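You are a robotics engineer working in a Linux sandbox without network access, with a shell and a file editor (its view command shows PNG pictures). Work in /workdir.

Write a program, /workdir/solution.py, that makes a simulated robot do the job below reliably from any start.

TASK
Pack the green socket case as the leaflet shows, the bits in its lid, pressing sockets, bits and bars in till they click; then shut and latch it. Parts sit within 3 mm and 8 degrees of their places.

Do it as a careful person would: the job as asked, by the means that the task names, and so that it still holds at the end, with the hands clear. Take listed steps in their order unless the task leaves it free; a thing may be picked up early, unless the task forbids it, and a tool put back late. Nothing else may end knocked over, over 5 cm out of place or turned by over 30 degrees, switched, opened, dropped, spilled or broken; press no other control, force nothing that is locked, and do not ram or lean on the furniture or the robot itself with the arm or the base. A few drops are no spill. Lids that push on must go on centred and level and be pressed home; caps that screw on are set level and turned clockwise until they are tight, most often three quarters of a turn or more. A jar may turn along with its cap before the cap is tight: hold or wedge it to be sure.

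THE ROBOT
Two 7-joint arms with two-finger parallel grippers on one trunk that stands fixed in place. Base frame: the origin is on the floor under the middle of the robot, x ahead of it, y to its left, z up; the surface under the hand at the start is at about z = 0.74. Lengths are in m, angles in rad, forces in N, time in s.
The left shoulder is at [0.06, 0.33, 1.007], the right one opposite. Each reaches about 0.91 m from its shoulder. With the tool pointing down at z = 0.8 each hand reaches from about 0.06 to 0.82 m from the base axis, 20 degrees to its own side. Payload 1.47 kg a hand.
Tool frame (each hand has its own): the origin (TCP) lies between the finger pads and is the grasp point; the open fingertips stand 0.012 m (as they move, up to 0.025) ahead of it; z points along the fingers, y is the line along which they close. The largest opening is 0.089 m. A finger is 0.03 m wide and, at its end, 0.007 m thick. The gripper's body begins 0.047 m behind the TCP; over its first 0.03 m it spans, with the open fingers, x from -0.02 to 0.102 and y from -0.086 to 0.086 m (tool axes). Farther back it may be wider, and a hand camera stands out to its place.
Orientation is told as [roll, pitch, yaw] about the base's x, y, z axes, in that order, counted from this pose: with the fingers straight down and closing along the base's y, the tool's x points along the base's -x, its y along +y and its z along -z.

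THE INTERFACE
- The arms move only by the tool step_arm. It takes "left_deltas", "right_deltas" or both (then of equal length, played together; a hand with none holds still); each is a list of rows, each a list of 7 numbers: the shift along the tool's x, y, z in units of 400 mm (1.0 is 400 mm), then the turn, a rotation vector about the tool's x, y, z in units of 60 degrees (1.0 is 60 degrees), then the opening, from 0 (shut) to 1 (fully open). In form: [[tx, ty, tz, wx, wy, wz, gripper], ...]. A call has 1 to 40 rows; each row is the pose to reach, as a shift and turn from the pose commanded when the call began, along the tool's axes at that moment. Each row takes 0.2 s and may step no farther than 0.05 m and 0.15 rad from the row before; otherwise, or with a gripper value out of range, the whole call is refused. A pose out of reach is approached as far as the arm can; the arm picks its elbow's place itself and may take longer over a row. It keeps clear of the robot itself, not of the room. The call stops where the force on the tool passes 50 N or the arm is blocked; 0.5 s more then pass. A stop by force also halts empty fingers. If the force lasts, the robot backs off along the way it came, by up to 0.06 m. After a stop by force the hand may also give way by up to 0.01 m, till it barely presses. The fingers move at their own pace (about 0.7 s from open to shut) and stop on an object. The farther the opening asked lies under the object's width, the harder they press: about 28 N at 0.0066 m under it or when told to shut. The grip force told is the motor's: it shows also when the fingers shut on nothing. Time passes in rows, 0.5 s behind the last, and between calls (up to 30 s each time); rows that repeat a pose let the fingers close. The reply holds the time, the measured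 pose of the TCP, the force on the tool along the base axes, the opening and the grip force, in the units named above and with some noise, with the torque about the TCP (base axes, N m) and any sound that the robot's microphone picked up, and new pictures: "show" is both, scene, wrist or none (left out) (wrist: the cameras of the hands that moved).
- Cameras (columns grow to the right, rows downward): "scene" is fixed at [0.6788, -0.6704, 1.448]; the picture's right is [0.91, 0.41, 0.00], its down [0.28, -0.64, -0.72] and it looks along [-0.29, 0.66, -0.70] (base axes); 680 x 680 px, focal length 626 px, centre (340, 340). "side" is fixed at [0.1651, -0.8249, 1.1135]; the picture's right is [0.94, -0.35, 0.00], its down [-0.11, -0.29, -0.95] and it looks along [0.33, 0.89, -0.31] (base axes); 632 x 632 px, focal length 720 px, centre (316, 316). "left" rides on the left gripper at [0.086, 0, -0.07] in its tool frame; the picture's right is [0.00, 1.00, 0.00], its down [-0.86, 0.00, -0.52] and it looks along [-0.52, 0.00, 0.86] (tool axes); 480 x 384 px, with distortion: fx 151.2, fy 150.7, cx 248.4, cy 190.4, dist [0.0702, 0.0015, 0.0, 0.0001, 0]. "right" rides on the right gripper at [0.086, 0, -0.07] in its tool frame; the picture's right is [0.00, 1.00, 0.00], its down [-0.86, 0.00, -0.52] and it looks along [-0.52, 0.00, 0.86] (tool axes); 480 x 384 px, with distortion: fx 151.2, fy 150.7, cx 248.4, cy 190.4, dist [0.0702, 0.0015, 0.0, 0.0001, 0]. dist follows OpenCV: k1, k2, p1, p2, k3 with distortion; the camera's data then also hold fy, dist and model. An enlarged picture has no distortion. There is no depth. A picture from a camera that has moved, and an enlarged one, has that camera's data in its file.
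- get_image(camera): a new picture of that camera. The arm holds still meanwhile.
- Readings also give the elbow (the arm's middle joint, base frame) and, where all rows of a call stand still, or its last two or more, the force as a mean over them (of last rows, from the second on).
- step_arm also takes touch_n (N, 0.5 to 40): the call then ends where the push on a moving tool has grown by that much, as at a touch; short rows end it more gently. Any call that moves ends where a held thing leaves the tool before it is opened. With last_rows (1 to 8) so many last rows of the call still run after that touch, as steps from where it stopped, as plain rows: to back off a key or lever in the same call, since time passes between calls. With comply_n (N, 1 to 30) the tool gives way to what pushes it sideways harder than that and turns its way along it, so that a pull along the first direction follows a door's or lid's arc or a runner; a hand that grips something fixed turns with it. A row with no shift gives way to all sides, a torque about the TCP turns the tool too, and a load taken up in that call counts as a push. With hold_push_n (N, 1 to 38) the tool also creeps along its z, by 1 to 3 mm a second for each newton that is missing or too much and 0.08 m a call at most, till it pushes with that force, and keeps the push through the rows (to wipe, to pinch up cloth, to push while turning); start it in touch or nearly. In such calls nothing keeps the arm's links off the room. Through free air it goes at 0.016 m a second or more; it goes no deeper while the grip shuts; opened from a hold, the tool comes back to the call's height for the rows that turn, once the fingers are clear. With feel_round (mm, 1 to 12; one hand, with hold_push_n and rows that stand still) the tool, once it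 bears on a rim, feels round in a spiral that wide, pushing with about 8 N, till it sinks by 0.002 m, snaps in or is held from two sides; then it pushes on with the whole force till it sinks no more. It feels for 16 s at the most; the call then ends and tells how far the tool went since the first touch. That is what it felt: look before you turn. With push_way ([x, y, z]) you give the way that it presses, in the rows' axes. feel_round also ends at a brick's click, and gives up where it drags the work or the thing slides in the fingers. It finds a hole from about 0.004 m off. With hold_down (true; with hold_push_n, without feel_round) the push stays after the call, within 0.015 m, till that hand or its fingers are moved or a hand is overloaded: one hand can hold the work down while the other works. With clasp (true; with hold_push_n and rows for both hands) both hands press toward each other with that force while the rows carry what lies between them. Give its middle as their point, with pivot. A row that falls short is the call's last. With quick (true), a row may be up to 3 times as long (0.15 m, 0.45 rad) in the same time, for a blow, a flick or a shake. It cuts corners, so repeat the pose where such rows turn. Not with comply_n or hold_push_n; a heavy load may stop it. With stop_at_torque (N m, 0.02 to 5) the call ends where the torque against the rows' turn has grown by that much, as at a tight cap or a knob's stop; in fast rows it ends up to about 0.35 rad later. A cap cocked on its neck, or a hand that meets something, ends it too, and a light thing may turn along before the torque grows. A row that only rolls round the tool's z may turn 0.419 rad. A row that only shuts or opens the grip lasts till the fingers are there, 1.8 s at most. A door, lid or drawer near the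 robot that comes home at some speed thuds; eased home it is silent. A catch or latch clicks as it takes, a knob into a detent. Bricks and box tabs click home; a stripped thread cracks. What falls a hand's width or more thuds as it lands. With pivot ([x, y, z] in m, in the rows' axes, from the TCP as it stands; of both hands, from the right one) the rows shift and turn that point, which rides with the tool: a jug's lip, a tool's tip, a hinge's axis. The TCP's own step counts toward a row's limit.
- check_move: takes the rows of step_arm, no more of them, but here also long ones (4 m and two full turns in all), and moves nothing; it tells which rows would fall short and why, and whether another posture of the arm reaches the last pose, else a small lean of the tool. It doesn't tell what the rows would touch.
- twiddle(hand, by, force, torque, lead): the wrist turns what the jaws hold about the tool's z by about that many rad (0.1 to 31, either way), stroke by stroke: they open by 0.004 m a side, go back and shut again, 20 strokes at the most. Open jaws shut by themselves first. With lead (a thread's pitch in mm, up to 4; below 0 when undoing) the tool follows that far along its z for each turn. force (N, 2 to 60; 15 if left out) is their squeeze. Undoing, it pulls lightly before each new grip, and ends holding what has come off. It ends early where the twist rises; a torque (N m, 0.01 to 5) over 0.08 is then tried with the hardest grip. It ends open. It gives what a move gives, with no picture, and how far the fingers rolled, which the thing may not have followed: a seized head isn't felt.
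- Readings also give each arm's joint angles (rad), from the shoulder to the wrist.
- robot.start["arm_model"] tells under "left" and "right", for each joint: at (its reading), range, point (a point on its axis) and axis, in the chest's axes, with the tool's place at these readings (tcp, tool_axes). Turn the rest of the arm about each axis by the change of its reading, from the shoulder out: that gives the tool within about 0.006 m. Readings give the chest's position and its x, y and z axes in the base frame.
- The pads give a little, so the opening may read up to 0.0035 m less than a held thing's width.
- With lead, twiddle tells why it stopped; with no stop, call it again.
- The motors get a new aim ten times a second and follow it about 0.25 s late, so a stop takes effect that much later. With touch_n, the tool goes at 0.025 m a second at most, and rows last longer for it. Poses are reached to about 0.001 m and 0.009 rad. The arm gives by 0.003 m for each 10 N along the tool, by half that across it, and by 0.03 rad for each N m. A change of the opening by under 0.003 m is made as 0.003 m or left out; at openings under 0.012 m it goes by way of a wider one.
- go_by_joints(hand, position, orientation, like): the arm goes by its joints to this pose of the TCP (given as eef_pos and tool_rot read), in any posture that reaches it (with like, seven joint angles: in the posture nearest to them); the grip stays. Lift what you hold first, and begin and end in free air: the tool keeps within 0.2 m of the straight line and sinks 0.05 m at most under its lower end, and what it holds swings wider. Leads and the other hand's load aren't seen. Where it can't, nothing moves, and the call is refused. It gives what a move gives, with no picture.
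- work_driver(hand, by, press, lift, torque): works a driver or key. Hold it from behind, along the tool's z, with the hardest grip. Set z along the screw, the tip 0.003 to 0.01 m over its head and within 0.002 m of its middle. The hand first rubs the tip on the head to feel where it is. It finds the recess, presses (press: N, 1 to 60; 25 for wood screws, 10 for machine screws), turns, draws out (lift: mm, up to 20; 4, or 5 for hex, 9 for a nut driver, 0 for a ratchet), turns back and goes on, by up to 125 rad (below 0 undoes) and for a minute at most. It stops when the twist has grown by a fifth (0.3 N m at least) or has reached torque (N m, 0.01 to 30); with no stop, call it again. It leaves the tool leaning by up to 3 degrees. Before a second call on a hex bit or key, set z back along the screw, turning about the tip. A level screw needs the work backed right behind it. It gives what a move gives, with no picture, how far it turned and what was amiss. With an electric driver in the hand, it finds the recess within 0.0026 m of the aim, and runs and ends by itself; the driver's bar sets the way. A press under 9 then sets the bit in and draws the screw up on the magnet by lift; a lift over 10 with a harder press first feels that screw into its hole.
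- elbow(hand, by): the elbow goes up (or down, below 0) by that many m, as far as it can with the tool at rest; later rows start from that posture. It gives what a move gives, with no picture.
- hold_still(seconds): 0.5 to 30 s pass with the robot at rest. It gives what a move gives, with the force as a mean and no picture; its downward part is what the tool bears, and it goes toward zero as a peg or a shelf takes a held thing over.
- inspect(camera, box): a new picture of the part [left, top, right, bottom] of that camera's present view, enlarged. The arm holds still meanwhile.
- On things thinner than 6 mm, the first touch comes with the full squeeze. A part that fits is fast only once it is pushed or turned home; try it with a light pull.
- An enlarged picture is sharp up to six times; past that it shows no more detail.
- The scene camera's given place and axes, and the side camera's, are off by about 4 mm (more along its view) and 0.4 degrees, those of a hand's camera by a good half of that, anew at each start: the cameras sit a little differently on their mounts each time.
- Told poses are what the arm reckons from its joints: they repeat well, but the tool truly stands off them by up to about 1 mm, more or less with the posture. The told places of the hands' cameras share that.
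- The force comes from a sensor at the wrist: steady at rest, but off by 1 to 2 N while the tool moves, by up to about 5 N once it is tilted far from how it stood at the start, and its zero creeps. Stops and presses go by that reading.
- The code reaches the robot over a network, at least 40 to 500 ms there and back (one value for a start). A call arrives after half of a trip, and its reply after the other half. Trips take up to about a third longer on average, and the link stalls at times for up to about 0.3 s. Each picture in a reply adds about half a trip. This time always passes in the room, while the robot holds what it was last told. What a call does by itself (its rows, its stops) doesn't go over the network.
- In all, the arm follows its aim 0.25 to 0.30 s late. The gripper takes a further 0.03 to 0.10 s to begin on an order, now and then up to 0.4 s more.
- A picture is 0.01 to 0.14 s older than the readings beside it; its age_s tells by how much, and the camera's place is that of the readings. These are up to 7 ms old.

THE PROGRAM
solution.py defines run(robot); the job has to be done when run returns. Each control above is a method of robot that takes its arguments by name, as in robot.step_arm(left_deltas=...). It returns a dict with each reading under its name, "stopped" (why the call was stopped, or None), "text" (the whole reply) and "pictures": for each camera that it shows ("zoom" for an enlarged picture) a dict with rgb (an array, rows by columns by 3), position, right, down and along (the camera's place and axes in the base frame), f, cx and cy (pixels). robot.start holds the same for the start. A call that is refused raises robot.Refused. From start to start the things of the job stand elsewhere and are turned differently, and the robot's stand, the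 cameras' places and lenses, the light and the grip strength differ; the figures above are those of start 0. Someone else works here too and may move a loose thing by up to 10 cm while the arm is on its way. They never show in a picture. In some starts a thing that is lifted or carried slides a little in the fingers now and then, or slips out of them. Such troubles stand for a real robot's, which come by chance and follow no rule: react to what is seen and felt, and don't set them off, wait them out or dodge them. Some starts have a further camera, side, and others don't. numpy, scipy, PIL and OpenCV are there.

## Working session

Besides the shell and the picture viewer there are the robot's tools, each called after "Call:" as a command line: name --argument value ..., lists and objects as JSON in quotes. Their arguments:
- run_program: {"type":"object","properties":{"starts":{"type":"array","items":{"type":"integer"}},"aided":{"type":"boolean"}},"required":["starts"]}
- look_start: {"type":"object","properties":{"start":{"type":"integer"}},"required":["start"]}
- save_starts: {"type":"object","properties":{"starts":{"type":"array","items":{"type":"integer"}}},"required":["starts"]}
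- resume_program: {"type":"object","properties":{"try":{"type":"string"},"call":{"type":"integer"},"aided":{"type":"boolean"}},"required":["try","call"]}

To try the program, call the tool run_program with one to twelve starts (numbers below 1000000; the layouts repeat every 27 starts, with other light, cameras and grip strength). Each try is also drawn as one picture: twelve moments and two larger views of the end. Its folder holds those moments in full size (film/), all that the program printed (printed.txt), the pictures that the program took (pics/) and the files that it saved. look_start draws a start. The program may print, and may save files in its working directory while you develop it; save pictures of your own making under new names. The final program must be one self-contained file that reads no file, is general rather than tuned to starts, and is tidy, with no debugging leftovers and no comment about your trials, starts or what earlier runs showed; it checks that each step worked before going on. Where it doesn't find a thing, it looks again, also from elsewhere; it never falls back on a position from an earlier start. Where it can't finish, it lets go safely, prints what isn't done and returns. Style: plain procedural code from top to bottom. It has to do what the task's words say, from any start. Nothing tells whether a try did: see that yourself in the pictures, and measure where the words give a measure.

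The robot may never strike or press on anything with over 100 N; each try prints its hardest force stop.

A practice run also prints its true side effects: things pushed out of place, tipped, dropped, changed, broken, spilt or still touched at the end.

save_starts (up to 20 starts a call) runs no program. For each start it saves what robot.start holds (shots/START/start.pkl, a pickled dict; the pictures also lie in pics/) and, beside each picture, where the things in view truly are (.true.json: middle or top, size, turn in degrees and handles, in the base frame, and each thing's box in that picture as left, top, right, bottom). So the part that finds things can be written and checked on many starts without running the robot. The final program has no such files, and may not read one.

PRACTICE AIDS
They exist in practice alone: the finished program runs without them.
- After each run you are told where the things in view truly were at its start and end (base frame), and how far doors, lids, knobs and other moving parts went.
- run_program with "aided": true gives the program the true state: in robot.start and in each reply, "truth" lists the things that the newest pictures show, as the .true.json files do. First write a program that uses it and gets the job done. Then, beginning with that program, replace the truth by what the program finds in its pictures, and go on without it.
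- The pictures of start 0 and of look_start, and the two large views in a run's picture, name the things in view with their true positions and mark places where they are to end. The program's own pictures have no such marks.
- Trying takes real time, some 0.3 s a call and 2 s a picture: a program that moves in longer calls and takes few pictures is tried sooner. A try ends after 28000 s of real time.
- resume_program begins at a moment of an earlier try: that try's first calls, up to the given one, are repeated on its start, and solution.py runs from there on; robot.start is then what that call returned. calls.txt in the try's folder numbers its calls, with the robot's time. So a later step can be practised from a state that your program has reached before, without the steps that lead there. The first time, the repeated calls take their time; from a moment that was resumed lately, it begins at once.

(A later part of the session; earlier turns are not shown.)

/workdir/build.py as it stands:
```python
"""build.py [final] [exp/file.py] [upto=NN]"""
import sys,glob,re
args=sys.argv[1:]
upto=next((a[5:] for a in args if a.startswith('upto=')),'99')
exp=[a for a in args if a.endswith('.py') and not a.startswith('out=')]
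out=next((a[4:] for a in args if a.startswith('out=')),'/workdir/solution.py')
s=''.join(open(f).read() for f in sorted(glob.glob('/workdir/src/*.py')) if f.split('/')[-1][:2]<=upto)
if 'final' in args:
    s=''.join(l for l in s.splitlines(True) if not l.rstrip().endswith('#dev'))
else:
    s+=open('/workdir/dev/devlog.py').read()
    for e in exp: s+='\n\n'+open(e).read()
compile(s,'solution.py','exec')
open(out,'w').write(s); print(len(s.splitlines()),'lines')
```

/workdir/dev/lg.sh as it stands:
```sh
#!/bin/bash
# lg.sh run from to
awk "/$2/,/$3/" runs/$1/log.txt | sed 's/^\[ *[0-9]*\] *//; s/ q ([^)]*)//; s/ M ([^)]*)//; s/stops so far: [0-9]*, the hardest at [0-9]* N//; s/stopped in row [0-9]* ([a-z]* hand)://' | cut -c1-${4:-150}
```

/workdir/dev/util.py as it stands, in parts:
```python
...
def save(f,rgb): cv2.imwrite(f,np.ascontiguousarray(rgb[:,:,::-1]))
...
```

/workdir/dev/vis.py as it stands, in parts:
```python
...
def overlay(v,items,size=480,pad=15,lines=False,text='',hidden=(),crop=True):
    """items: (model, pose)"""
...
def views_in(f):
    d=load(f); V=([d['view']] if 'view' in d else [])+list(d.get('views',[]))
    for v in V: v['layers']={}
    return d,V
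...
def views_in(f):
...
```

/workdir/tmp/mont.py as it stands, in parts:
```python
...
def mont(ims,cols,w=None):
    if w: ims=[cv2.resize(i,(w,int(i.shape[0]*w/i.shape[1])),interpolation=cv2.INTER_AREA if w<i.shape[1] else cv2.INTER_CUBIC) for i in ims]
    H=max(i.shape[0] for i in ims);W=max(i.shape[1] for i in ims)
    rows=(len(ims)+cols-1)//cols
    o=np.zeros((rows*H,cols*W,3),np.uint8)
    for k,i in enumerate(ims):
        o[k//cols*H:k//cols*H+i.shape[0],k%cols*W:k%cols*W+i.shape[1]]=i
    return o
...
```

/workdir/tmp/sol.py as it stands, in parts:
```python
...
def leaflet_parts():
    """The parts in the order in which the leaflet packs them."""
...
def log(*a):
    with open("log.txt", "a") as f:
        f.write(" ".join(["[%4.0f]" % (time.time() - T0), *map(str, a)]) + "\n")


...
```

```bash
cd /workdir && cat dev/pick.py; timeout 200 python3 dev/pick.py 320 031_start226:1153,1179,1212,1436,1593,1604 031_start228:1338,1351,1760,1058,1086,1116; dev/lg.sh 031_start228 1086 1097 | cut -c1-170
```

```text
"""pick.py size RUN:call[,call..] ... : montage of given dumps"""
import sys; sys.path.insert(0,'/workdir/dev')
from vis import *
size=int(sys.argv[1]); M={p['name']:p['model'] for p in leaflet_parts()}; M['case']=case_model(leaflet_parts()); ims=[]
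for a in sys.argv[2:]:
    if ':' not in a: continue
    run,cs=a.split(':')
    for c in cs.split(','):
        f=glob.glob(f'/workdir/runs/*{run}/d{int(c):04d}_*.pkl')[-1]; d,V=views_in(f)
        ims.append(overlay(V[0],[(M[d['name']],d['pose'])],size,pad=60,hidden=d.get('hidden',()),text='%s %s %.2f'%(f.split('/')[-1][1:-4],d['name'][:6],d['score']),crop=d['name']!='case' and 'full' not in sys.argv,lines='lines' in sys.argv))
save('/workdir/tmp/s1.png',mont(ims,min(len(ims),1300//size),size))
sight ratchet (1.3 -0.5 -1.4) 0.9 deg 0.68 close
#546 t832 l n3 (439.1 -24.4 834.5) (88 -0 5) err (0.8 -0.0 -0.5) F (0.3 0.4 0.1) w 25.1/25.0 g0  
#547 t833 l n2 (439.5 -24.8 815.8) (88 -0 6) err (-0.2 -0.1 -0.0) F (0.0 0.0 0.7) w 25.1/25.0 g0  
#548 t836 l n11 (440.0 -24.8 785.7) (88 -0 6) err (0.3 -0.1 -0.1) F (-0.1 0.0 0.6) w 25.1/25.0 g0 {'touch_n': 5} 
#549 t837 l n1 (439.6 -24.9 785.8) (88 -0 6) err (-0.1 -0.2 -0.0) F (-1.3 0.0 0.8) w 8.0/0.0 g28  
#550 t838 l n1 (439.4 -24.8 786.3) (88 -0 6) err (-0.3 -0.1 0.5) F (-0.1 0.1 0.6) w 24.7/25.0 g0  
!!!!! the fingers did not close on the ratchet
#551 t839 l n4 (439.7 -25.0 835.3) (88 -0 6) err (-0.0 -0.3 0.3) F (-0.1 0.6 0.5) w 24.7/25.0 g0  
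#716 t1086 l n1 (497.7 -86.5 864.9) (-120 -0 10) err (-0.2 -0.2 -0.1) F (-0.3 0.5 0.2) w 29.6/29.3 g0  
#717 t1088 l n0 (577.3 -27.3 865.2) (-120 0 -35) err (-0.9 -0.2 0.2) F (-0.1 0.6 0.5) w 29.6/29.3 g0  
#718 t1089 l n2 (578.3 -27.1 835.0) (-120 0 -35) err (0.1 -0.0 0.0) F (-0.3 0.6 0.7) w 29.6/29.3 g0  
--- move white bit left (0 7) cost 5.2 (552.0 -160.0 748.6)
#719 t1098 l n37 (584.5 -23.4 835.2) (55 0 7) err (0.4 -0.3 0.2) F (-0.1 0.6 0.8) w 18.6/19.0 g0  
#720 t1100 l n5 (529.9 28.6 849.7) (90 0 10) err (0.4 0.4 -0.3) F (-0.6 1.0 0.1) w 18.6/19.0 g0  
#722 t1101 l n3 (609.9 27.5 850.5) (90 0 10) err (0.4 -0.7 0.5) F (-0.3 0.2 0.3) w 18.6/19.0 g0  
case (1.6 1.5 -0.7) 0.2 deg 0.78
sight white bit (0.6 2.5 -5.6) 28.8 deg 0.64 close
#725 t1105 l n5 (584.2 -23.9 835.4) (55 0 7) err (0.1 -0.8 0.4) F (-0.1 -0.1 0.5) w 18.6/19.0 g0  
--- move white bit right (0 -1) cost 5.7 (552.0 -160.0 748.6)
#726 t1107 l n1 (583.4 -22.7 864.3) (55 0 7) err (-0.7 0.4 -0.7) F (-0.4 0.7 0.0) w 18.6/19.0 g0  
#727 t1109 l n0 (299.7 500.1 1029.9) (132 0 0) err (-0.3 0.1 -0.1) F (-0.3 0.2 0.3) w 18.6/19.0 g0  
#728 t1110 l n1 (300.2 500.0 1029.9) (132 0 0) err (0.2 0.0 -0.1) F (-0.5 0.4 0.4) w 18.6/19.0 g0  
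#729 t1112 r n0 (569.4 -39.9 864.3) (-123 -0 -1) err (-0.8 1.6 -0.7) F (-0.1 -0.4 0.2) w 60.0/60.0 g0  
#730 t1113 r n2 (570.0 -42.1 835.0) (-123 0 -1) err (-0.2 -0.6 0.0) F (0.1 -1.0 0.4) w 22.0/22.3 g0  
#731 t1114 r n3 (565.1 -123.7 850.2) (-123 0 10) err (-0.3 0.4 0.2) F (-0.5 -0.8 0.5) w 22.0/22.3 g0  
#733 t1116 r n3 (497.8 -81.0 850.3) (-123 0 10) err (-0.3 -0.2 0.3) F (0.0 -0.7 0.1) w 22.0/22.3 g0  
case (-0.0 -0.7 0.0) -0.3 deg 0.83
sight white bit (-0.8 -9.6 21.7) 101.5 deg 0.64 close
#736 t1119 r n1 (498.0 -81.3 864.7) (-123 0 10) err (-0.1 -0.5 -0.3) F (0.2 -1.1 -0.6) w 22.0/22.3 g0  
#737 t1120 r n0 (570.2 -40.9 864.4) (-123 -0 -1) err (0.0 0.6 -0.6) F (-0.1 -0.9 0.6) w 22.0/22.3 g0  
#738 t1121 r n2 (570.3 -41.8 835.1) (-123 -0 -1) err (0.1 -0.3 0.1) F (0.2 -0.5 0.0) w 22.0/22.3 g0  
--- move white bit left (0 -35) cost 4.5 (552.0 -160.0 748.6)
#739 t1124 r n1 (570.2 -41.8 864.3) (-123 -0 -1) err (0.0 -0.3 -0.7) F (-0.4 -0.7 0.0) w 22.0/22.3 g0  
#740 t1126 r n0 (299.6 -500.1 1030.5) (-132 -0 -0) err (-0.4 -0.1 0.5) F (0.4 -0.8 0.3) w 22.0/22.3 g0  
#741 t1127 r n1 (300.1 -500.0 1030.5) (-132 -0 -0) err (0.1 0.0 0.5) F (0.1 -1.0 0.5) w 22.0/22.3 g0  
#742 t1129 l n0 (556.4 -65.3 865.1) (45 0 -35) err (0.5 -0.7 0.1) F (-0.7 0.4 0.2) w 18.6/19.0 g0  
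#743 t1130 l n2 (556.3 -64.4 834.9) (45 0 -35) err (0.4 0.2 -0.1) F (-0.6 0.2 0.3) w 18.6/19.0 g0  
#744 t1131 l n1 (556.1 -64.9 865.0) (45 -0 -35) err (0.2 -0.3 0.0) F (-0.5 0.3 0.5) w 18.6/19.0 g0  
#745 t1133 l n0 (529.3 20.8 865.1) (90 0 10) err (0.0 -0.3 0.1) F (-0.5 0.6 0.5) w 18.6/19.0 g0  
#746 t1134 l n1 (529.5 20.9 850.5) (90 0 10) err (0.2 -0.2 0.5) F (-0.4 0.6 0.4) w 18.6/19.0 g0  
#748 t1135 l n3 (609.1 21.4 850.3) (90 0 10) err (-0.2 0.3 0.3) F (-0.3 0.4 0.3) w 18.6/19.0 g0  
case (0.2 0.5 -0.9) 0.4 deg 0.77
sight white bit (1.7 8.8 -16.5) 72.0 deg 0.67 close
#751 t1138 l n1 (609.5 21.2 865.0) (90 0 10) err (0.2 0.1 0.0) F (-0.6 0.5 0.2) w 18.6/19.0 g0  
#752 t1140 l n0 (555.7 -64.0 864.4) (45 0 -35) err (-0.2 0.6 -0.6) F (-0.7 0.1 -0.3) w 18.6/19.0 g0  
#753 t1141 l n2 (556.2 -65.0 835.2) (45 0 -35) err (0.3 -0.4 0.2) F (-0.1 0.3 0.6) w 18.6/19.0 g0  
--- move white bit left (0 6) cost 5.5 (552.0 -160.0 748.6)
#754 t1143 l n1 (556.0 -64.4 865.3) (45 0 -35) err (0.1 0.2 0.3) F (-0.4 0.2 0.5) w 18.6/19.0 g0  
#755 t1144 l n0 (585.4 -22.7 864.6) (54 0 6) err (-0.5 -0.8 -0.4) F (-0.4 0.3 0.5) w 18.6/19.0 g0  
#756 t1146 l n2 (585.8 -21.5 834.5) (54 0 6) err (-0.1 0.4 -0.5) F (-0.3 0.5 0.3) w 18.6/19.0 g0  
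#757 t1147 l n5 (530.8 29.4 850.1) (90 0 10) err (-0.1 -0.5 0.1) F (-0.3 0.5 0.3) w 18.6/19.0 g0  
#759 t1149 l n3 (611.2 28.7 850.2) (90 0 10) err (0.3 -1.2 0.2) F (-0.4 0.0 0.8) w 18.6/19.0 g0  
case (-0.0 0.3 -0.4) 0.1 deg 0.77
sight white bit (-0.1 -0.0 1.1) 2.2 deg 0.67 close
#762 t1152 l n5 (586.3 -22.3 835.1) (54 0 6) err (0.4 -0.4 0.1) F (-0.5 0.1 0.4) w 18.6/19.0 g0  
#763 t1154 l n3 (585.4 -21.6 803.8) (55 0 8) err (-0.2 -0.5 0.3) F (-0.4 0.0 0.3) w 18.6/19.0 g0  
#764 t1156 l n11 (585.6 -21.1 773.4) (55 0 8) err (-0.0 0.0 -0.1) F (-0.7 0.5 0.5) w 18.6/19.0 g0 {'touch_n': 5} 
#765 t1158 l n1 (587.4 -21.4 776.5) (55 -0 8) err (1.8 -0.3 3.0) F (0.3 0.8 4.6) w 0.0/0.0 g23  
#766 t1159 l n1 (587.3 -21.3 776.8) (55 -0 8) err (1.7 -0.2 3.3) F (-0.4 0.4 1.4) w 18.6/19.0 g0  
!!!!! the fingers did not close on the white bit
#767 t1160 l n5 (585.7 -21.0 834.8) (55 -0 8) err (0.1 0.1 -0.2) F (-0.3 0.4 0.4) w 18.6/19.0 g0  
#768 t1161 r n1 (300.1 -500.1 1030.5) (-132 -0 -0) err (0.1 -0.1 0.5) F (-0.1 -0.9 -0.2) w 22.0/22.3 g0  
#769 t1162 l n1 (586.0 -20.7 865.8) (55 0 8) err (0.4 0.4 0.8) F (-0.4 0.4 0.5) w 18.6/19.0 g0  
#770 t1164 l n0 (570.1 162.6 1021.0) (90 -0 10) err (0.2 0.4 1.0) F (-0.4 0.1 0.4) w 18.6/19.0 g0  
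#771 t1165 l n1 (570.3 162.4 1020.1) (90 0 10) err (0.4 0.2 0.1) F (-0.5 0.3 0.5) w 60.0/60.0 g0  
calibrate left (-1.1 -2.4 5.9) 0.88
#779 t1168 l n0 (570.5 441.0 1020.3) (90 -0 10) err (0.6 -1.2 0.3) F (0.0 0.3 0.1) w 60.0/60.0 g0  
#780 t1170 l n1 (569.4 442.4 1020.1) (90 -0 10) err (-0.5 0.2 0.1) F (0.0 0.1 0.4) w 60.0/60.0 g0  
calibrate left (-1.1 -2.4 5.9) 0.83
#788 t1172 l n0 (299.1 500.1 1029.1) (132 0 -0) err (-0.9 0.1 -0.9) F (-0.4 0.3 0.2) w 60.0/60.0 g0  
#789 t1173 l n1 (300.0 500.1 1029.6) (132 -0 -0) err (0.0 0.1 -0.4) F (-0.4 0.2 0.4) w 60.0/60.0 g0  
#790 t1175 r n0 (570.4 -162.9 1019.8) (-90 -0 10) err (-0.3 -0.9 -0.2) F (0.2 -0.8 0.1) w 22.0/22.3 g0  
#791 t1178 r n1 (570.7 -162.1 1020.0) (-90 -0 10) err (0.0 -0.1 0.0) F (0.4 -0.9 0.2) w 60.0/60.0 g0  
calibrate right (-2.6 0.7 0.9) 0.87
#799 t1180 r n0 (569.9 -442.5 1019.4) (-90 -0 10) err (-0.8 -0.5 -0.6) F (0.3 -0.9 0.1) w 60.0/60.0 g0  
#800 t1181 r n1 (571.1 -441.8 1020.2) (-90 -0 10) err (0.4 0.2 0.2) F (0.2 -1.2 0.0) w 60.0/60.0 g0  
calibrate right (-2.6 0.7 0.9) 0.82
case score 0.78
#808 t1188 r n0 (300.8 -499.9 1030.6) (-132 0 0) err (0.8 0.1 0.6) F (-0.2 -1.3 0.5) w 60.0/60.0 g0  
#809 t1190 r n1 (299.8 -500.0 1030.5) (-132 0 0) err (-0.2 0.0 0.5) F (-0.2 -0.9 0.3) w 60.0/60.0 g0  
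#810 t1192 l n0 (642.3 91.3 900.4) (135 -0 10) err (0.1 -0.7 0.4) F (-0.5 0.5 0.8) w 60.0/60.0 g0  
#811 t1193 l n1 (642.3 92.1 900.0) (135 -0 10) err (0.1 0.1 0.0) F (-0.4 0.2 0.5) w 60.0/60.0 g0  
match 10 mm socket (64 62) ratchet (0 0) red bit (74 0)
match 11 mm socket (52 62) orange bit (72 0)
match 12 mm socket (52 59 0) yellow bit (64 50 0)
match green bit (72)
match 14 mm socket (53 67) blue bit (74 0)
match 15 mm socket (77 55) purple bit (49 67)
match 17 mm socket (63)
match 10 mm socket (62 64 0 0 0 0 0) 19 mm socket (0 0 54 0 0 0 0) ratchet (0 0 0 0 0 0 0) red bit (0 74 0 0 0 0 0) white bit (0 66 0 0 0 0 0)
match ratchet (0 0 0 0 0 0 0) white bit (0 66 0 0 0 0 0)
match ratchet (0 0 0 0 0 0 0 0 0 0) white bit (44 66 43 44 0 44 0 47 47 0)
survey (413.4 48.7 740.0) ['ratchet']
#814 t1223 l n0 (473.1 -43.8 865.0) (135 0 10) err (1.0 0.7 0.0) F (-0.5 0.6 0.4) w 60.0/60.0 g0  
#815 t1224 l n1 (473.0 -44.3 849.8) (135 0 10) err (0.9 0.2 -0.2) F (-0.3 0.4 0.3) w 60.0/60.0 g0  
#817 t1225 l n3 (529.1 11.4 850.4) (135 0 10) err (0.5 -0.7 0.4) F (-0.2 0.2 0.3) w 60.0/60.0 g0  
search white bit (141 -112 20) (145 -107 10) 0.61
#819 t1229 l n1 (529.2 12.3 865.4) (135 0 10) err (0.6 0.2 0.4) F (-0.5 0.7 0.0) w 60.0/60.0 g0  
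#820 t1231 l n0 (300.2 500.6 1029.7) (132 -0 0) err (0.2 0.6 -0.3) F (-0.4 0.5 0.3) w 60.0/60.0 g0  
#821 t1233 l n1 (299.6 499.8 1029.8) (132 -0 -0) err (-0.4 -0.2 -0.2) F (-0.7 0.3 0.3) w 60.0/60.0 g0  
#822 t1235 r n0 (536.8 -141.5 864.2) (-132 -0 10) err (-0.8 1.3 -0.8) F (0.5 -0.3 -0.1) w 60.0/60.0 g0  
#823 t1236 r n1 (538.0 -142.4 849.8) (-132 0 10) err (0.4 0.4 -0.2) F (0.2 -0.9 -0.2) w 60.0/60.0 g0  
#825 t1237 r n3 (478.3 -89.7 849.9) (-132 0 10) err (0.3 -0.2 -0.1) F (-0.5 -1.1 0.0) w 60.0/60.0 g0  
case (-1.4 -1.5 -0.0) -0.4 deg 0.84
sight white bit (1.2 2.2 -1.2) 28.1 deg 0.62 close
--- move white bit left (0 -35) cost 14.6 (552.0 -160.0 748.6)
#828 t1243 r n1 (478.1 -89.4 864.9) (-132 0 10) err (0.1 0.1 -0.1) F (-0.1 -0.6 -0.1) w 60.0/60.0 g0  
#829 t1245 r n0 (299.0 -500.2 1030.3) (-132 0 0) err (-1.0 -0.2 0.3) F (-0.1 -0.5 0.1) w 60.0/60.0 g0  
#830 t1246 r n1 (300.1 -500.4 1030.6) (-132 0 0) err (0.1 -0.4 0.6) F (-0.1 -0.8 0.1) w 60.0/60.0 g0  
#831 t1249 l n0 (537.2 -60.7 865.0) (-0 0 -35) err (0.0 -0.9 0.0) F (-0.6 0.8 0.1) w 60.0/60.0 g0  
#832 t1250 l n2 (537.1 -59.8 835.1) (-0 0 -35) err (-0.1 -0.0 0.1) F (-0.1 0.7 0.6) w 29.3/29.3 g0  
sight white bit (0.0 0.0 16.6) 141.4 deg 0.00
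#834 t1251 l n1 (536.8 -59.7 865.0) (-0 0 -35) err (-0.4 0.1 0.0) F (-0.5 0.5 0.0) w 29.3/29.3 g0  
#835 t1253 l n0 (515.8 12.2 865.8) (90 0 10) err (-0.5 -0.2 0.8) F (-0.6 0.5 0.2) w 29.3/29.3 g0  
#836 t1254 l n1 (517.1 11.9 850.4) (90 0 10) err (0.8 -0.5 0.4) F (-0.7 0.6 0.2) w 29.3/29.3 g0  
#838 t1255 l n3 (596.6 12.6 850.3) (90 0 10) err (0.3 0.2 0.3) F (-0.6 0.9 0.0) w 29.3/29.3 g0  
case (0.2 0.8 -0.8) 0.3 deg 0.78
sight white bit (10.0 20.3 3.4) 105.1 deg 0.65 close
#841 t1258 l n1 (596.6 12.9 864.5) (90 0 10) err (0.3 0.5 -0.5) F (-0.8 0.3 0.2) w 29.3/29.3 g0  
#842 t1260 l n0 (537.1 -59.8 865.1) (-0 0 -35) err (-0.1 -0.0 0.1) F (-0.5 0.2 0.2) w 29.3/29.3 g0  
#843 t1260 l n2 (537.0 -60.1 834.7) (-0 0 -35) err (-0.2 -0.3 -0.3) F (-0.4 0.8 0.1) w 29.3/29.3 g0  
--- move white bit right (-10 -24) cost 7.8 (552.0 -160.0 748.6)
#844 t1263 l n1 (536.6 -60.2 864.3) (-0 0 -35) err (-0.6 -0.4 -0.7) F (-0.4 0.3 0.0) w 29.3/29.3 g0  
#845 t1266 l n0 (299.5 500.0 1030.7) (132 0 0) err (-0.5 0.0 0.7) F (-0.8 0.3 0.1) w 29.3/29.3 g0  
#846 t1267 l n1 (299.9 499.9 1030.5) (132 -0 0) err (-0.1 -0.1 0.5) F (-0.5 0.6 0.4) w 29.3/29.3 g0  
#847 t1271 r n19 (562.7 -55.9 835.4) (-121 -10 -24) err (0.5 0.1 0.4) F (0.1 -0.4 0.6) w 22.0/22.3 g0  
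#848 t1272 r n1 (562.4 -56.2 865.1) (-121 -10 -24) err (0.2 -0.2 0.1) F (0.2 -0.6 0.1) w 22.0/22.3 g0  
#849 t1274 r n0 (564.7 -122.6 864.6) (-120 -0 10) err (-0.3 -0.5 -0.4) F (0.2 -0.9 0.0) w 22.0/22.3 g0  
#850 t1275 r n1 (565.3 -122.1 850.0) (-120 -0 10) err (0.3 0.0 0.0) F (0.2 -0.6 0.1) w 22.0/22.3 g0  
#852 t1277 r n3 (495.5 -81.4 850.2) (-120 -0 10) err (-0.5 0.3 0.2) F (0.1 -0.6 0.1) w 22.0/22.3 g0  
case (0.1 -0.7 -0.5) -0.2 deg 0.84
sight white bit (-1.3 -2.4 2.9) 14.2 deg 0.66 close
#855 t1280 r n1 (496.1 -82.1 865.3) (-120 -0 10) err (0.1 -0.4 0.3) F (0.5 -0.3 -0.2) w 22.0/22.3 g0  
#856 t1282 r n0 (562.3 -56.1 864.8) (-120 -11 -24) err (0.1 -0.1 -0.2) F (-0.3 -0.8 0.2) w 22.0/22.3 g0  
#857 t1283 r n2 (561.8 -56.0 834.6) (-120 -11 -24) err (-0.4 0.0 -0.4) F (-0.3 -0.9 0.4) w 22.0/22.3 g0  
--- move white bit left (-0 10) cost 6.5 (552.0 -160.0 748.6)
#858 t1285 r n1 (561.4 -56.3 864.6) (-120 -11 -24) err (-0.8 -0.3 -0.4) F (-0.2 -0.4 -0.1) w 22.0/22.3 g0  
#859 t1289 r n19 (299.4 -500.5 1030.1) (-132 0 -0) err (-0.6 -0.5 0.1) F (0.1 -0.9 0.2) w 22.0/22.3 g0  
#860 t1292 l n0 (575.9 -17.1 864.9) (65 -0 10) err (-0.3 0.9 -0.1) F (-0.8 0.6 0.4) w 29.3/29.3 g0  
#861 t1294 l n2 (576.2 -18.0 834.8) (65 -0 10) err (0.0 -0.0 -0.2) F (-0.6 0.6 0.4) w 12.2/12.0 g0  
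#862 t1296 l n3 (559.3 40.4 849.9) (65 -0 10) err (0.1 -0.2 -0.1) F (-0.7 0.6 0.4) w 12.2/12.0 g0  
#864 t1297 l n3 (632.3 6.8 850.1) (65 0 10) err (0.6 0.1 0.1) F (-0.6 0.7 0.6) w 12.2/12.0 g0  
case (0.4 0.7 -0.8) 0.4 deg 0.80
sight white bit (0.1 3.0 2.5) 13.3 deg 0.67 close
#867 t1300 l n3 (576.4 -17.4 835.1) (65 0 10) err (0.2 0.6 0.1) F (-0.7 0.6 -0.1) w 12.2/12.0 g0  
--- move white bit left (-0 -3) cost 6.0 (552.0 -160.0 748.6)
#868 t1302 l n3 (573.0 -18.1 835.1) (70 -0 -3) err (0.3 0.1 0.1) F (-0.7 0.6 0.7) w 19.4/19.0 g0  
#869 t1305 l n3 (552.0 42.6 850.2) (70 -0 10) err (-0.3 -0.1 0.2) F (-0.7 0.3 0.4) w 19.4/19.0 g0  
#871 t1307 l n3 (627.2 15.7 851.1) (70 0 10) err (-0.2 0.5 1.1) F (-0.9 0.5 0.1) w 19.4/19.0 g0  
case (0.2 -0.0 -0.3) -0.0 deg 0.76
sight white bit (-0.6 0.3 0.1) 2.5 deg 0.66 close
#874 t1310 l n3 (572.6 -18.1 835.4) (70 -0 -3) err (-0.1 0.1 0.4) F (-0.7 0.4 0.6) w 19.4/19.0 g0  
#875 t1311 l n2 (571.6 -16.8 810.0) (72 0 -1) err (0.1 0.3 0.3) F (-0.9 0.6 0.8) w 19.4/19.0 g0  
#876 t1314 l n11 (571.1 -16.5 780.0) (72 0 -1) err (-0.4 0.6 0.3) F (-0.8 0.6 0.5) w 19.4/19.0 g0 {'touch_n': 5} 
#877 t1315 l n1 (571.1 -16.5 780.3) (72 0 -1) err (-0.4 0.6 0.6) F (-0.8 0.5 0.3) w 0.0/0.0 g22  
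#878 t1316 l n1 (571.2 -16.6 780.3) (72 0 -1) err (-0.3 0.5 0.6) F (-0.8 0.5 0.4) w 18.6/19.0 g0  
!!!!! the fingers did not close on the white bit
#879 t1318 l n4 (571.8 -16.8 835.2) (72 0 -1) err (0.3 0.3 0.2) F (-0.9 0.2 0.5) w 18.6/19.0 g0  
#880 t1318 r n1 (299.7 -500.1 1029.6) (-132 0 -0) err (-0.3 -0.1 -0.4) F (0.0 -0.8 0.4) w 22.0/22.3 g0  
#881 t1320 l n1 (571.2 -16.9 864.5) (72 0 -1) err (-0.3 0.2 -0.5) F (-0.9 0.4 0.3) w 18.6/19.0 g0  
#882 t1322 l n0 (459.8 252.6 1019.3) (90 0 10) err (-0.1 0.4 -0.7) F (-1.3 0.6 0.5) w 18.6/19.0 g0  
#883 t1324 l n1 (459.8 252.7 1020.4) (90 0 10) err (-0.1 0.5 0.4) F (-1.0 0.7 0.4) w 60.4/60.0 g0  
calibrate left (-1.1 -2.4 5.9) 0.86
#891 t1327 l n0 (460.7 531.5 1020.1) (90 0 10) err (0.8 -0.7 0.1) F (-0.9 0.6 0.3) w 60.4/60.0 g0  
#892 t1329 l n1 (459.5 532.6 1020.0) (90 0 10) err (-0.4 0.4 0.0) F (-0.9 0.6 0.4) w 60.4/60.0 g0  
calibrate left (-1.1 -2.4 5.8) 0.84
#900 t1332 l n0 (300.7 499.9 1030.4) (132 -0 0) err (0.7 -0.1 0.4) F (-0.8 0.7 0.5) w 60.4/60.0 g0  
#901 t1333 l n1 (299.8 500.1 1030.5) (132 -0 0) err (-0.2 0.1 0.5) F (-0.9 0.7 0.5) w 60.4/60.0 g0  
#902 t1335 r n0 (460.7 -250.8 1019.2) (-90 0 10) err (0.0 1.2 -0.8) F (-0.2 -0.7 0.0) w 22.0/22.3 g0  
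#903 t1336 r n1 (460.4 -251.7 1019.4) (-90 -0 10) err (-0.3 0.3 -0.6) F (0.9 -1.1 -0.3) w 60.0/60.0 g0  
calibrate right (-2.6 0.7 0.9) 0.86
#911 t1338 r n0 (460.8 -532.7 1020.5) (-90 -0 10) err (0.1 -0.7 0.5) F (0.1 -1.0 0.2) w 60.0/60.0 g0  
#912 t1339 r n1 (460.6 -532.4 1020.1) (-90 -0 10) err (-0.1 -0.4 0.1) F (0.2 -1.2 0.2) w 60.0/60.0 g0  
calibrate right (-2.6 0.7 0.9) 0.87
case score 0.80
#920 t1346 r n0 (299.5 -500.2 1030.5) (-132 0 -0) err (-0.5 -0.2 0.5) F (0.3 -0.8 0.1) w 60.0/60.0 g0  
#921 t1347 r n1 (300.0 -500.2 1030.4) (-131 0 -0) err (0.0 -0.2 0.4) F (0.4 -0.8 -0.2) w 60.0/60.0 g0  
#922 t1349 l n0 (642.2 91.5 899.7) (135 0 10) err (-0.0 -1.0 -0.3) F (-1.1 0.4 0.6) w 60.4/60.0 g0  
#923 t1350 l n1 (642.1 93.1 899.6) (135 0 10) err (-0.1 0.6 -0.4) F (-1.0 0.4 0.1) w 60.4/60.0 g0  
match 10 mm socket (58 61) ratchet (0 0) red bit (73 0)
match 11 mm socket (65 54) orange bit (45 75)
match 12 mm socket (55 61 0) yellow bit (73 0 0)
match green bit (73)
match 14 mm socket (50 65) blue bit (74 0)
match 15 mm socket (77 47) purple bit (0 69)
match 17 mm socket (56)
match 10 mm socket (61 58 54 54 0 0 0 0 0 0) 19 mm socket (0 53 70 0 56 0 0 54 0 0) ratchet (0 0 0 0 0 0 0 0 0 0) red bit (0 73 0 57 0 0 0 0 0 0) whit
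match ratchet (0 0 0 0 0 0 0 0 0 0)
match ratchet (0 0 0 0 0 0 0 0 0 0 0 0)
survey (413.5 50.1 740.0) ['ratchet']
--- move white bit left (-0 55) cost 4.4 (552.0 -160.0 748.6)
#926 t1383 l n0 (457.9 -112.3 865.4) (30 0 55) err (-0.0 -0.1 0.4) F (-1.0 0.5 0.2) w 60.4/60.0 g0  
#927 t1384 l n2 (457.8 -112.3 834.9) (30 0 55) err (-0.1 -0.1 -0.1) F (-1.1 0.2 0.7) w 19.4/19.0 g0  
#928 t1385 l n1 (458.1 -111.9 864.2) (30 0 55) err (0.2 0.3 -0.8) F (-1.3 0.3 -0.2) w 19.4/19.0 g0  
#929 t1386 l n0 (481.7 -52.2 865.0) (30 0 10) err (-0.4 -0.2 0.0) F (-0.9 0.2 0.3) w 19.4/19.0 g0  
#930 t1387 l n1 (482.6 -52.0 850.1) (30 0 10) err (0.5 -0.0 0.1) F (-0.9 0.5 0.1) w 19.4/19.0 g0  
#932 t1388 l n3 (522.0 -121.4 849.8) (30 0 10) err (-0.1 -0.2 -0.2) F (-0.9 0.5 0.2) w 19.4/19.0 g0  
sight white bit (0.9 13.1 -16.4) 90.0 deg 0.24 close
!!!!! the white bit is not where it was
#934 t1390 l n1 (521.8 -121.1 849.7) (30 0 10) err (-0.3 0.1 -0.3) F (-1.0 0.3 0.2) w 19.4/19.0 g0  
#935 t1390 r n1 (299.9 -500.1 1030.3) (-132 0 -0) err (-0.1 -0.1 0.3) F (0.0 -0.6 0.1) w 60.0/60.0 g0  
#936 t1391 l n1 (522.2 -120.6 864.5) (30 0 10) err (0.1 0.6 -0.5) F (-1.0 0.4 0.1) w 19.4/19.0 g0  
#937 t1393 l n0 (519.9 212.9 1020.9) (90 -0 10) err (0.0 0.7 0.9) F (-0.7 0.8 0.4) w 19.4/19.0 g0  
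#938 t1394 l n1 (519.7 211.8 1020.3) (90 0 10) err (-0.2 -0.4 0.3) F (-0.7 0.4 0.1) w 59.3/60.0 g0  
calibrate left (-1.1 -2.4 5.8) 0.85
#946 t1396 l n0 (519.6 492.8 1019.3) (90 0 10) err (-0.3 0.6 -0.7) F (-0.7 0.4 0.6) w 59.3/60.0 g0  
#947 t1397 l n1 (519.9 492.4 1020.1) (90 0 10) err (0.0 0.2 0.1) F (-1.0 0.4 0.3) w 59.3/60.0 g0  
calibrate left (-1.1 -2.4 5.8) 0.80
#955 t1400 l n0 (299.1 500.0 1029.0) (132 -0 0) err (-0.9 0.0 -1.0) F (-0.9 0.4 -0.3) w 59.3/60.0 g0  
#956 t1400 l n1 (299.8 500.0 1030.2) (132 -0 0) err (-0.2 0.0 0.2) F (-0.8 0.5 0.1) w 59.3/60.0 g0  
#957 t1402 r n0 (520.6 -211.0 1020.1) (-90 -0 10) err (-0.1 1.0 0.1) F (0.5 -0.4 -0.1) w 60.0/60.0 g0  
#958 t1403 r n1 (520.4 -212.3 1019.9) (-90 0 10) err (-0.3 -0.3 -0.1) F (0.4 -0.7 -0.1) w 60.0/60.0 g0  
calibrate right (-2.6 0.7 0.9) 0.82
#966 t1405 r n0 (520.7 -492.9 1020.3) (-90 0 10) err (0.0 -0.9 0.3) F (-0.3 -0.9 0.2) w 60.0/60.0 g0  
#967 t1406 r n1 (520.2 -491.8 1019.6) (-90 0 10) err (-0.5 0.2 -0.4) F (0.4 -0.4 -0.2) w 60.0/60.0 g0  
calibrate right (-2.7 0.7 1.0) 0.86
case score 0.79
#975 t1412 r n0 (299.2 -500.1 1029.9) (-132 -0 0) err (-0.8 -0.1 -0.1) F (0.2 -0.5 0.4) w 60.0/60.0 g0  
#976 t1413 r n1 (300.3 -500.2 1030.1) (-132 0 0) err (0.3 -0.2 0.1) F (0.5 -0.6 0.6) w 60.0/60.0 g0  
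#977 t1416 l n0 (641.8 93.1 900.0) (135 -0 10) err (-0.3 0.7 0.0) F (-0.6 0.7 0.2) w 59.3/60.0 g0  
#978 t1418 l n1 (641.4 92.2 900.3) (135 -0 10) err (-0.7 -0.2 0.3) F (-0.6 0.8 0.2) w 59.3/60.0 g0  
match 10 mm socket (67 59) ratchet (0 0) red bit (75 0)
match 11 mm socket (49 60) orange bit (72 45)
match 12 mm socket (55 59 0) yellow bit (72 45 0)
match green bit (72)
match 14 mm socket (54 66) blue bit (76 45)
match 15 mm socket (81 53) purple bit (50 69)
match 17 mm socket (59)
match 10 mm socket (59 67 0 0 0 0 0) 19 mm socket (0 0 0 0 0 0 0) ratchet (0 0 0 0 0 0 0) red bit (0 75 0 0 0 0 0) white bit (0 65 0 64 0 0 0)
match 19 mm socket (0 52 46 0 0 0 0) ratchet (0 0 0 0 0 0 0) white bit (0 65 0 0 0 0 0)
match ratchet (0 0 0 0 0 0 0 0 0 0) white bit (42 65 39 0 45 0 0 0 0 0)
survey (413.3 49.5 740.0) ['ratchet']
#981 t1449 l n0 (472.6 -43.2 864.9) (135 -0 10) err (0.8 0.7 -0.1) F (-0.8 0.3 0.3) w 59.3/60.0 g0  
#982 t1451 l n1 (471.6 -44.4 849.9) (135 -0 10) err (-0.2 -0.5 -0.1) F (-0.6 0.4 0.2) w 59.3/60.0 g0  
#984 t1452 l n3 (528.5 11.8 850.4) (135 -0 10) err (0.1 -0.9 0.4) F (-0.9 0.4 -0.3) w 59.3/60.0 g0  
search white bit (141 -112 20) (146 -107 9) 0.64
#986 t1456 l n1 (527.9 12.7 865.1) (135 -0 10) err (-0.5 -0.0 0.1) F (-0.7 0.3 0.0) w 59.3/60.0 g0  
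#987 t1459 l n0 (301.0 499.1 1029.6) (132 -0 0) err (1.0 -0.9 -0.4) F (-0.8 0.5 0.0) w 59.3/60.0 g0  
#988 t1460 l n1 (299.7 499.5 1029.3) (132 0 -0) err (-0.3 -0.5 -0.7) F (-0.9 0.4 0.3) w 59.3/60.0 g0  
#989 t1463 r n0 (538.2 -143.6 865.1) (-132 -0 10) err (-0.6 -0.7 0.1) F (0.1 -1.1 0.2) w 60.0/60.0 g0  
#990 t1465 r n1 (538.9 -142.7 849.4) (-132 -0 10) err (0.1 0.2 -0.6) F (-0.1 -0.9 -0.3) w 60.0/60.0 g0  
#992 t1466 r n3 (478.8 -89.8 849.7) (-132 -0 10) err (-0.4 -0.2 -0.3) F (0.2 -0.9 0.1) w 60.0/60.0 g0  
case (-1.0 -2.3 0.1) -0.4 deg 0.82
sight white bit (7.0 22.5 2.8) 114.4 deg 0.66 close
--- move white bit left (10 32) cost 7.8 (552.0 -160.0 748.6)
#995 t1470 r n1 (479.7 -89.3 865.7) (-132 -0 10) err (0.5 0.3 0.7) F (-0.3 -1.0 0.1) w 60.0/60.0 g0  
#996 t1472 r n0 (299.6 -500.2 1030.1) (-131 0 0) err (-0.4 -0.2 0.1) F (0.1 -0.8 0.3) w 60.0/60.0 g0  
#997 t1473 r n1 (299.6 -500.2 1030.0) (-131 0 -0) err (-0.4 -0.2 0.0) F (0.1 -0.7 0.2) w 60.0/60.0 g0  
#998 t1477 l n0 (563.9 -51.3 864.4) (72 10 32) err (-0.4 0.7 -0.6) F (-0.7 0.7 0.3) w 59.3/60.0 g0  
#999 t1478 l n2 (565.0 -52.2 835.6) (71 10 32) err (0.7 -0.2 0.6) F (-0.7 0.7 0.5) w 29.3/29.3 g0  
#1000 t1480 l n5 (548.9 41.3 850.7) (71 -0 10) err (0.4 -0.3 0.7) F (-0.9 0.5 0.3) w 29.3/29.3 g0  
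#1002 t1482 l n3 (624.3 16.1 849.4) (71 -0 10) err (-0.0 0.0 -0.6) F (-0.8 0.7 -0.2) w 29.3/29.3 g0  
case (0.8 1.0 -0.6) 0.4 deg 0.78
sight white bit (0.5 1.8 -2.6) 3.6 deg 0.65 close
#1005 t1485 l n5 (564.1 -52.5 835.3) (71 10 32) err (-0.2 -0.5 0.3) F (-1.0 0.4 0.2) w 29.3/29.3 g0  
#1006 t1486 l n2 (563.8 -51.7 812.3) (70 9 29) err (0.5 0.2 0.2) F (-1.0 0.8 0.4) w 29.3/29.3 g0  
#1007 t1489 l n11 (563.4 -51.7 782.5) (70 9 29) err (0.1 0.2 0.4) F (-0.9 0.8 0.5) w 29.3/29.3 g0 {'touch_n': 5} 
#1008 t1490 l n1 (564.9 -51.0 784.4) (70 9 29) err (1.6 0.9 2.3) F (0.5 1.6 3.2) w 17.1/0.0 g28  
#1009 t1492 l n3 (563.4 -52.2 788.1) (70 9 29) err (0.1 -0.3 -0.0) F (-0.8 0.7 -0.2) w 17.1/0.0 g28 {'touch_n': 5} 
pull 0.6000000000000001
#1010 t1493 l n4 (562.8 -51.9 834.8) (70 9 29) err (-0.5 -0.0 -0.2) F (-0.6 0.5 -0.3) w 17.1/0.0 g28  
#1011 t1498 l n22 (523.6 -156.7 835.0) (-15 11 0) err (-0.3 -0.2 0.0) F (-1.3 0.4 0.2) w 17.1/0.0 g27  
held white bit (-1.3 0.4 0.3) 1.5 deg 0.62
#1013 t1500 l n3 (523.3 -156.0 804.8) (-17 11 1) err (0.5 0.8 0.3) F (-0.8 0.4 -0.1) w 17.1/0.0 g28  
#1014 t1502 l n15 (522.7 -156.7 777.4) (-17 11 1) err (-0.1 0.1 14.9) F (-1.0 0.5 0.7) w 17.1/0.0 g28 {'touch_n': 3.5}  TOUCH
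put down at (2.9)
#1015 t1504 l n1 (522.7 -156.6 777.3) (-17 11 1) err (0.0 0.1 -0.1) F (-0.9 0.5 0.6) w 28.9/29.1 g0  
#1016 t1505 l n4 (522.7 -157.2 835.3) (-17 11 1) err (0.0 -0.5 0.3) F (-1.1 0.4 0.8) w 28.9/29.1 g0  
--- move white bit right (0 0) cost 0.0 seat
#1017 t1506 l n1 (522.3 -156.8 864.1) (-17 11 1) err (-0.4 -0.1 -0.9) F (-1.2 0.2 0.1) w 28.9/29.1 g0  
#1018 t1509 l n0 (299.2 499.7 1030.4) (132 -0 0) err (-0.8 -0.3 0.4) F (-1.1 0.7 0.2) w 28.9/29.1 g0  
#1019 t1510 l n1 (300.1 499.4 1030.4) (132 -0 0) err (0.1 -0.6 0.4) F (-0.9 0.6 0.2) w 28.9/29.1 g0  
#1020 t1512 r n0 (553.6 -159.6 864.8) (-15 -0 0) err (0.2 0.8 -0.2) F (0.1 -1.4 -0.1) w 60.0/60.0 g0  
#1021 t1513 r n2 (552.9 -160.4 834.7) (-15 -0 0) err (-0.5 0.0 -0.3) F (0.1 -0.7 -0.2) w 29.3/29.3 g0  
sight white bit (-3.8 0.8 0.0) 1.7 deg 0.73
#1023 t1514 r n3 (549.6 -159.6 798.5) (-17 -0 0) err (-0.0 0.0 -0.1) F (0.1 -1.1 -0.5) w 29.3/29.3 g0  
#1024 t1517 r n11 (549.7 -159.6 768.7) (-17 -0 0) err (0.1 0.0 0.1) F (0.1 -0.9 -0.3) w 29.3/29.3 g0 {'touch_n': 5} 
#1025 t1518 r n1 (549.6 -159.6 768.7) (-17 -0 0) err (-0.0 0.0 0.1) F (0.2 -0.8 0.2) w 17.1/0.0 g28  
#1026 t1520 r n5 (549.2 -159.4 834.9) (-17 -0 0) err (-0.4 0.2 -0.1) F (0.1 -0.8 -0.8) w 17.1/0.0 g28  
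#1027 t1521 r n4 (567.3 -61.4 834.8) (-1 -0 -0) err (-0.3 -0.0 -0.2) F (0.4 -0.9 -0.4) w 17.1/0.0 g28  
case (0.1 -0.4 -0.2) -0.1 deg 0.72
held white bit (0.2 -0.2 -0.4) 1.2 deg 0.70
#1030 t1523 r n3 (569.4 -61.5 794.8) (-3 0 1) err (0.7 0.1 0.3) F (0.6 -1.2 -0.4) w 17.1/0.0 g28  
#1031 t1524 r n1 (568.9 -61.7 794.7) (-3 -0 1) err (0.2 -0.1 0.2) F (0.2 -1.0 -0.6) w 17.1/0.0 g28  
case (0.1 0.1 -0.1) -0.2 deg 0.73
held white bit (-0.2 0.0 0.1) 0.5 deg 0.62
#1034 t1525 r n1 (567.9 -61.5 791.9) (-3 -0 1) err (-0.6 0.1 0.2) F (0.6 -0.4 -0.3) w 17.1/0.0 g28  
#1035 t1527 r n6 (568.3 -61.6 776.3) (-3 -0 1) err (-0.2 0.0 1.6) F (0.6 -0.8 0.4) w 17.1/0.0 g28 {'touch_n': 3}  TOUCH
contact white bit (-0.2 0.0 -0.4)
#1036 t1528 r n3 (566.8 -61.5 776.4) (-3 0 1) err (1.0 0.0 0.1) F (2.7 -0.8 -0.7) w 17.1/0.0 g28  
#1037 t1529 r n1 (566.9 -61.5 776.3) (-3 -0 1) err (0.1 0.0 -0.1) F (1.0 -1.2 0.2) w 17.1/0.0 g28  
#1038 t1530 r n1 (566.8 -61.5 776.2) (-3 -0 1) err (0.0 0.0 -0.2) F (0.4 -1.3 0.0) w 23.2/23.1 g0  
#1039 t1531 r n2 (566.7 -62.2 804.0) (-3 -0 1) err (-0.1 -0.7 0.1) F (0.2 -0.9 -0.1) w 23.2/23.1 g0  
#1040 t1532 r n2 (550.1 -61.2 803.7) (-3 -0 0) err (-0.2 -0.1 -0.2) F (0.3 -1.0 0.2) w 23.2/23.1 g0  
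#1041 t1534 r n1 (550.1 -61.4 803.7) (-3 -0 0) err (-0.2 -0.3 -0.2) F (0.4 -0.9 0.0) w 0.0/0.0 g21  
#1042 t1536 r n7 (550.9 -61.1 789.4) (-3 -0 0) err (0.6 0.0 4.5) F (0.4 -1.2 0.9) w 0.0/0.0 g23 {'touch_n': 4}  TOUCH
top at (-0.5)
#1043 t1536 r n1 (550.7 -60.9 789.3) (-3 0 0) err (-0.2 0.2 3.9) F (-1.2 -3.1 7.1) w 0.0/0.0 g22  
#1044 t1537 r n1 (550.7 -61.0 789.2) (-3 0 -0) err (1.5 1.2 7.8) F (-1.5 -2.1 12.5) w 0.0/0.0 g22  
#1045 t1538 r n1 (550.6 -61.2 789.1) (-3 0 -0) err (3.2 2.1 11.7) F (0.0 -1.7 17.0) w 0.0/0.0 g22  
#1046 t1539 r n1 (550.5 -61.1 789.1) (-3 1 -0) err (4.2 2.9 14.2) F (-0.1 -2.3 20.0) w 0.0/0.0 g22  
#1047 t1540 r n1 (550.4 -61.2 789.1) (-3 1 -1) err (5.2 3.6 16.7) F (0.0 -2.4 24.0) w 0.0/0.0 g22  heard: snap
#1048 t1540 r n1 (550.1 -61.1 789.8) (-3 -0 0) err (-0.3 0.1 0.7) F (1.2 -1.4 1.9) w 0.0/0.0 g22  
#1049 t1542 r n4 (549.8 -61.2 834.5) (-3 -0 0) err (-0.6 0.0 -0.5) F (0.2 -0.5 -0.3) w 0.0/0.0 g20  
===== white bit clicked True
RESULT white bit TrueTraceback (most recent call last):
  File "/workdir/dev/pick.py", line 9, in <module>
    f=glob.glob(f'/workdir/runs/*{run}/d{int(c):04d}_*.pkl')[-1]; d,V=views_in(f)
      ~~~~~~~~~~~~~~~~~~~~~~~~~~~~~~~~~~~~~~~~~~~~~~~~~~~~~~^^^^
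IndexError: list index out of range
```

View /workdir/tmp/s1.png

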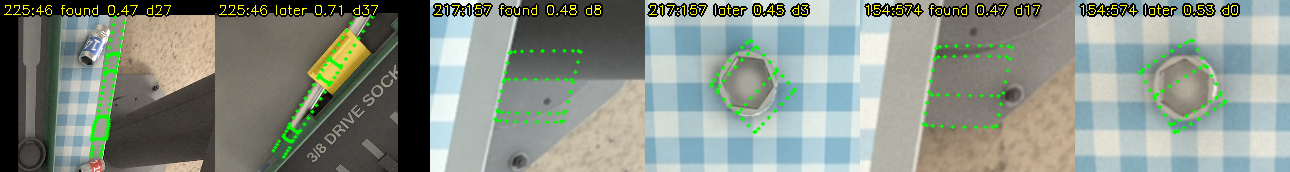

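```bash
cd /workdir && cat > dev/lg.sh <<'E'
#!/bin/bash
# lg.sh RUN FROM TO (call numbers)
awk -v a=$2 -v b=$3 '/^#[0-9]+ /{n=substr($1,2)+0} n>=a&&n<=b' /workdir/runs/*$1/log.txt | sed -E 's/ q \([^)]*\)//; s/^\[ *[0-9]+\] //' | head -${4:-70}
E
head -c 600 runs/031_start228/log.txt | head -5; cat > tmp/m1.py <<'E'
import sys; sys.path.insert(0,'/workdir/dev')
from vis import *
P={p['name']:p for p in leaflet_parts()}; ims=[]
for run,name,tags,n in (('226','white bit',('search',),7),('228','white bit',('search','sight'),9),('228','ratchet',('search',),2)):
    k=0
    for f in sorted(glob.glob(f'/workdir/runs/031_start{run}/d*_s*.pkl')):
        if not any(t in f[-12:] for t in tags): continue
        d,V=views_in(f)
        if d['name']!=name or len(V)<2 or k>=n: continue
        k+=1; ims.append(overlay(V[0],[(P[name]['model'],d['pose'])],216,pad=70,text='%s %.2f'%(f[-20:-9],d['score'])))
save('/workdir/tmp/s1.png',mont(ims,6,216))
E
timeout 200 python3 tmp/m1.py
```

```text
[   2]    #1 t3 r n0 (299.8 -500.0 1029.7) (-132 0 -0) err (-0.2 0.0 -0.3) F (0.4 -0.3 0.0) w 88.9/88.9 g0 q (-0.64 -0.65 0.01 2.43 0.01 1.35 -1.47) M (0.04 0.05 -0.01)  
[   3]    #2 t4 r n1 (300.0 -499.9 1029.8) (-131 0 -0) err (0.0 0.1 -0.2) F (0.4 -0.2 0.1) w 88.9/88.9 g0 q (-0.63 -0.65 0.01 2.43 0.01 1.35 -1.47) M (0.04 0.07 -0.01)  
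[   4]    #3 t6 l n0 (520.4 212.3 1020.4) (90 0 10) err (0.5 0.1 0.4) F (-0.3 0.1 0.3) w 88.9/88.9 g0 q (0.16 -0.04 0.01 1.94 0.19 1.21 -1.46) M (0.01 -0.06 0.00)  
[   5]    #4 t8 l n1 (520.2 211.9 1019.9) (90 0 10) err (0.3 -0.3 -0.1) F (0.1 0.0 -0.2) w 60.
```

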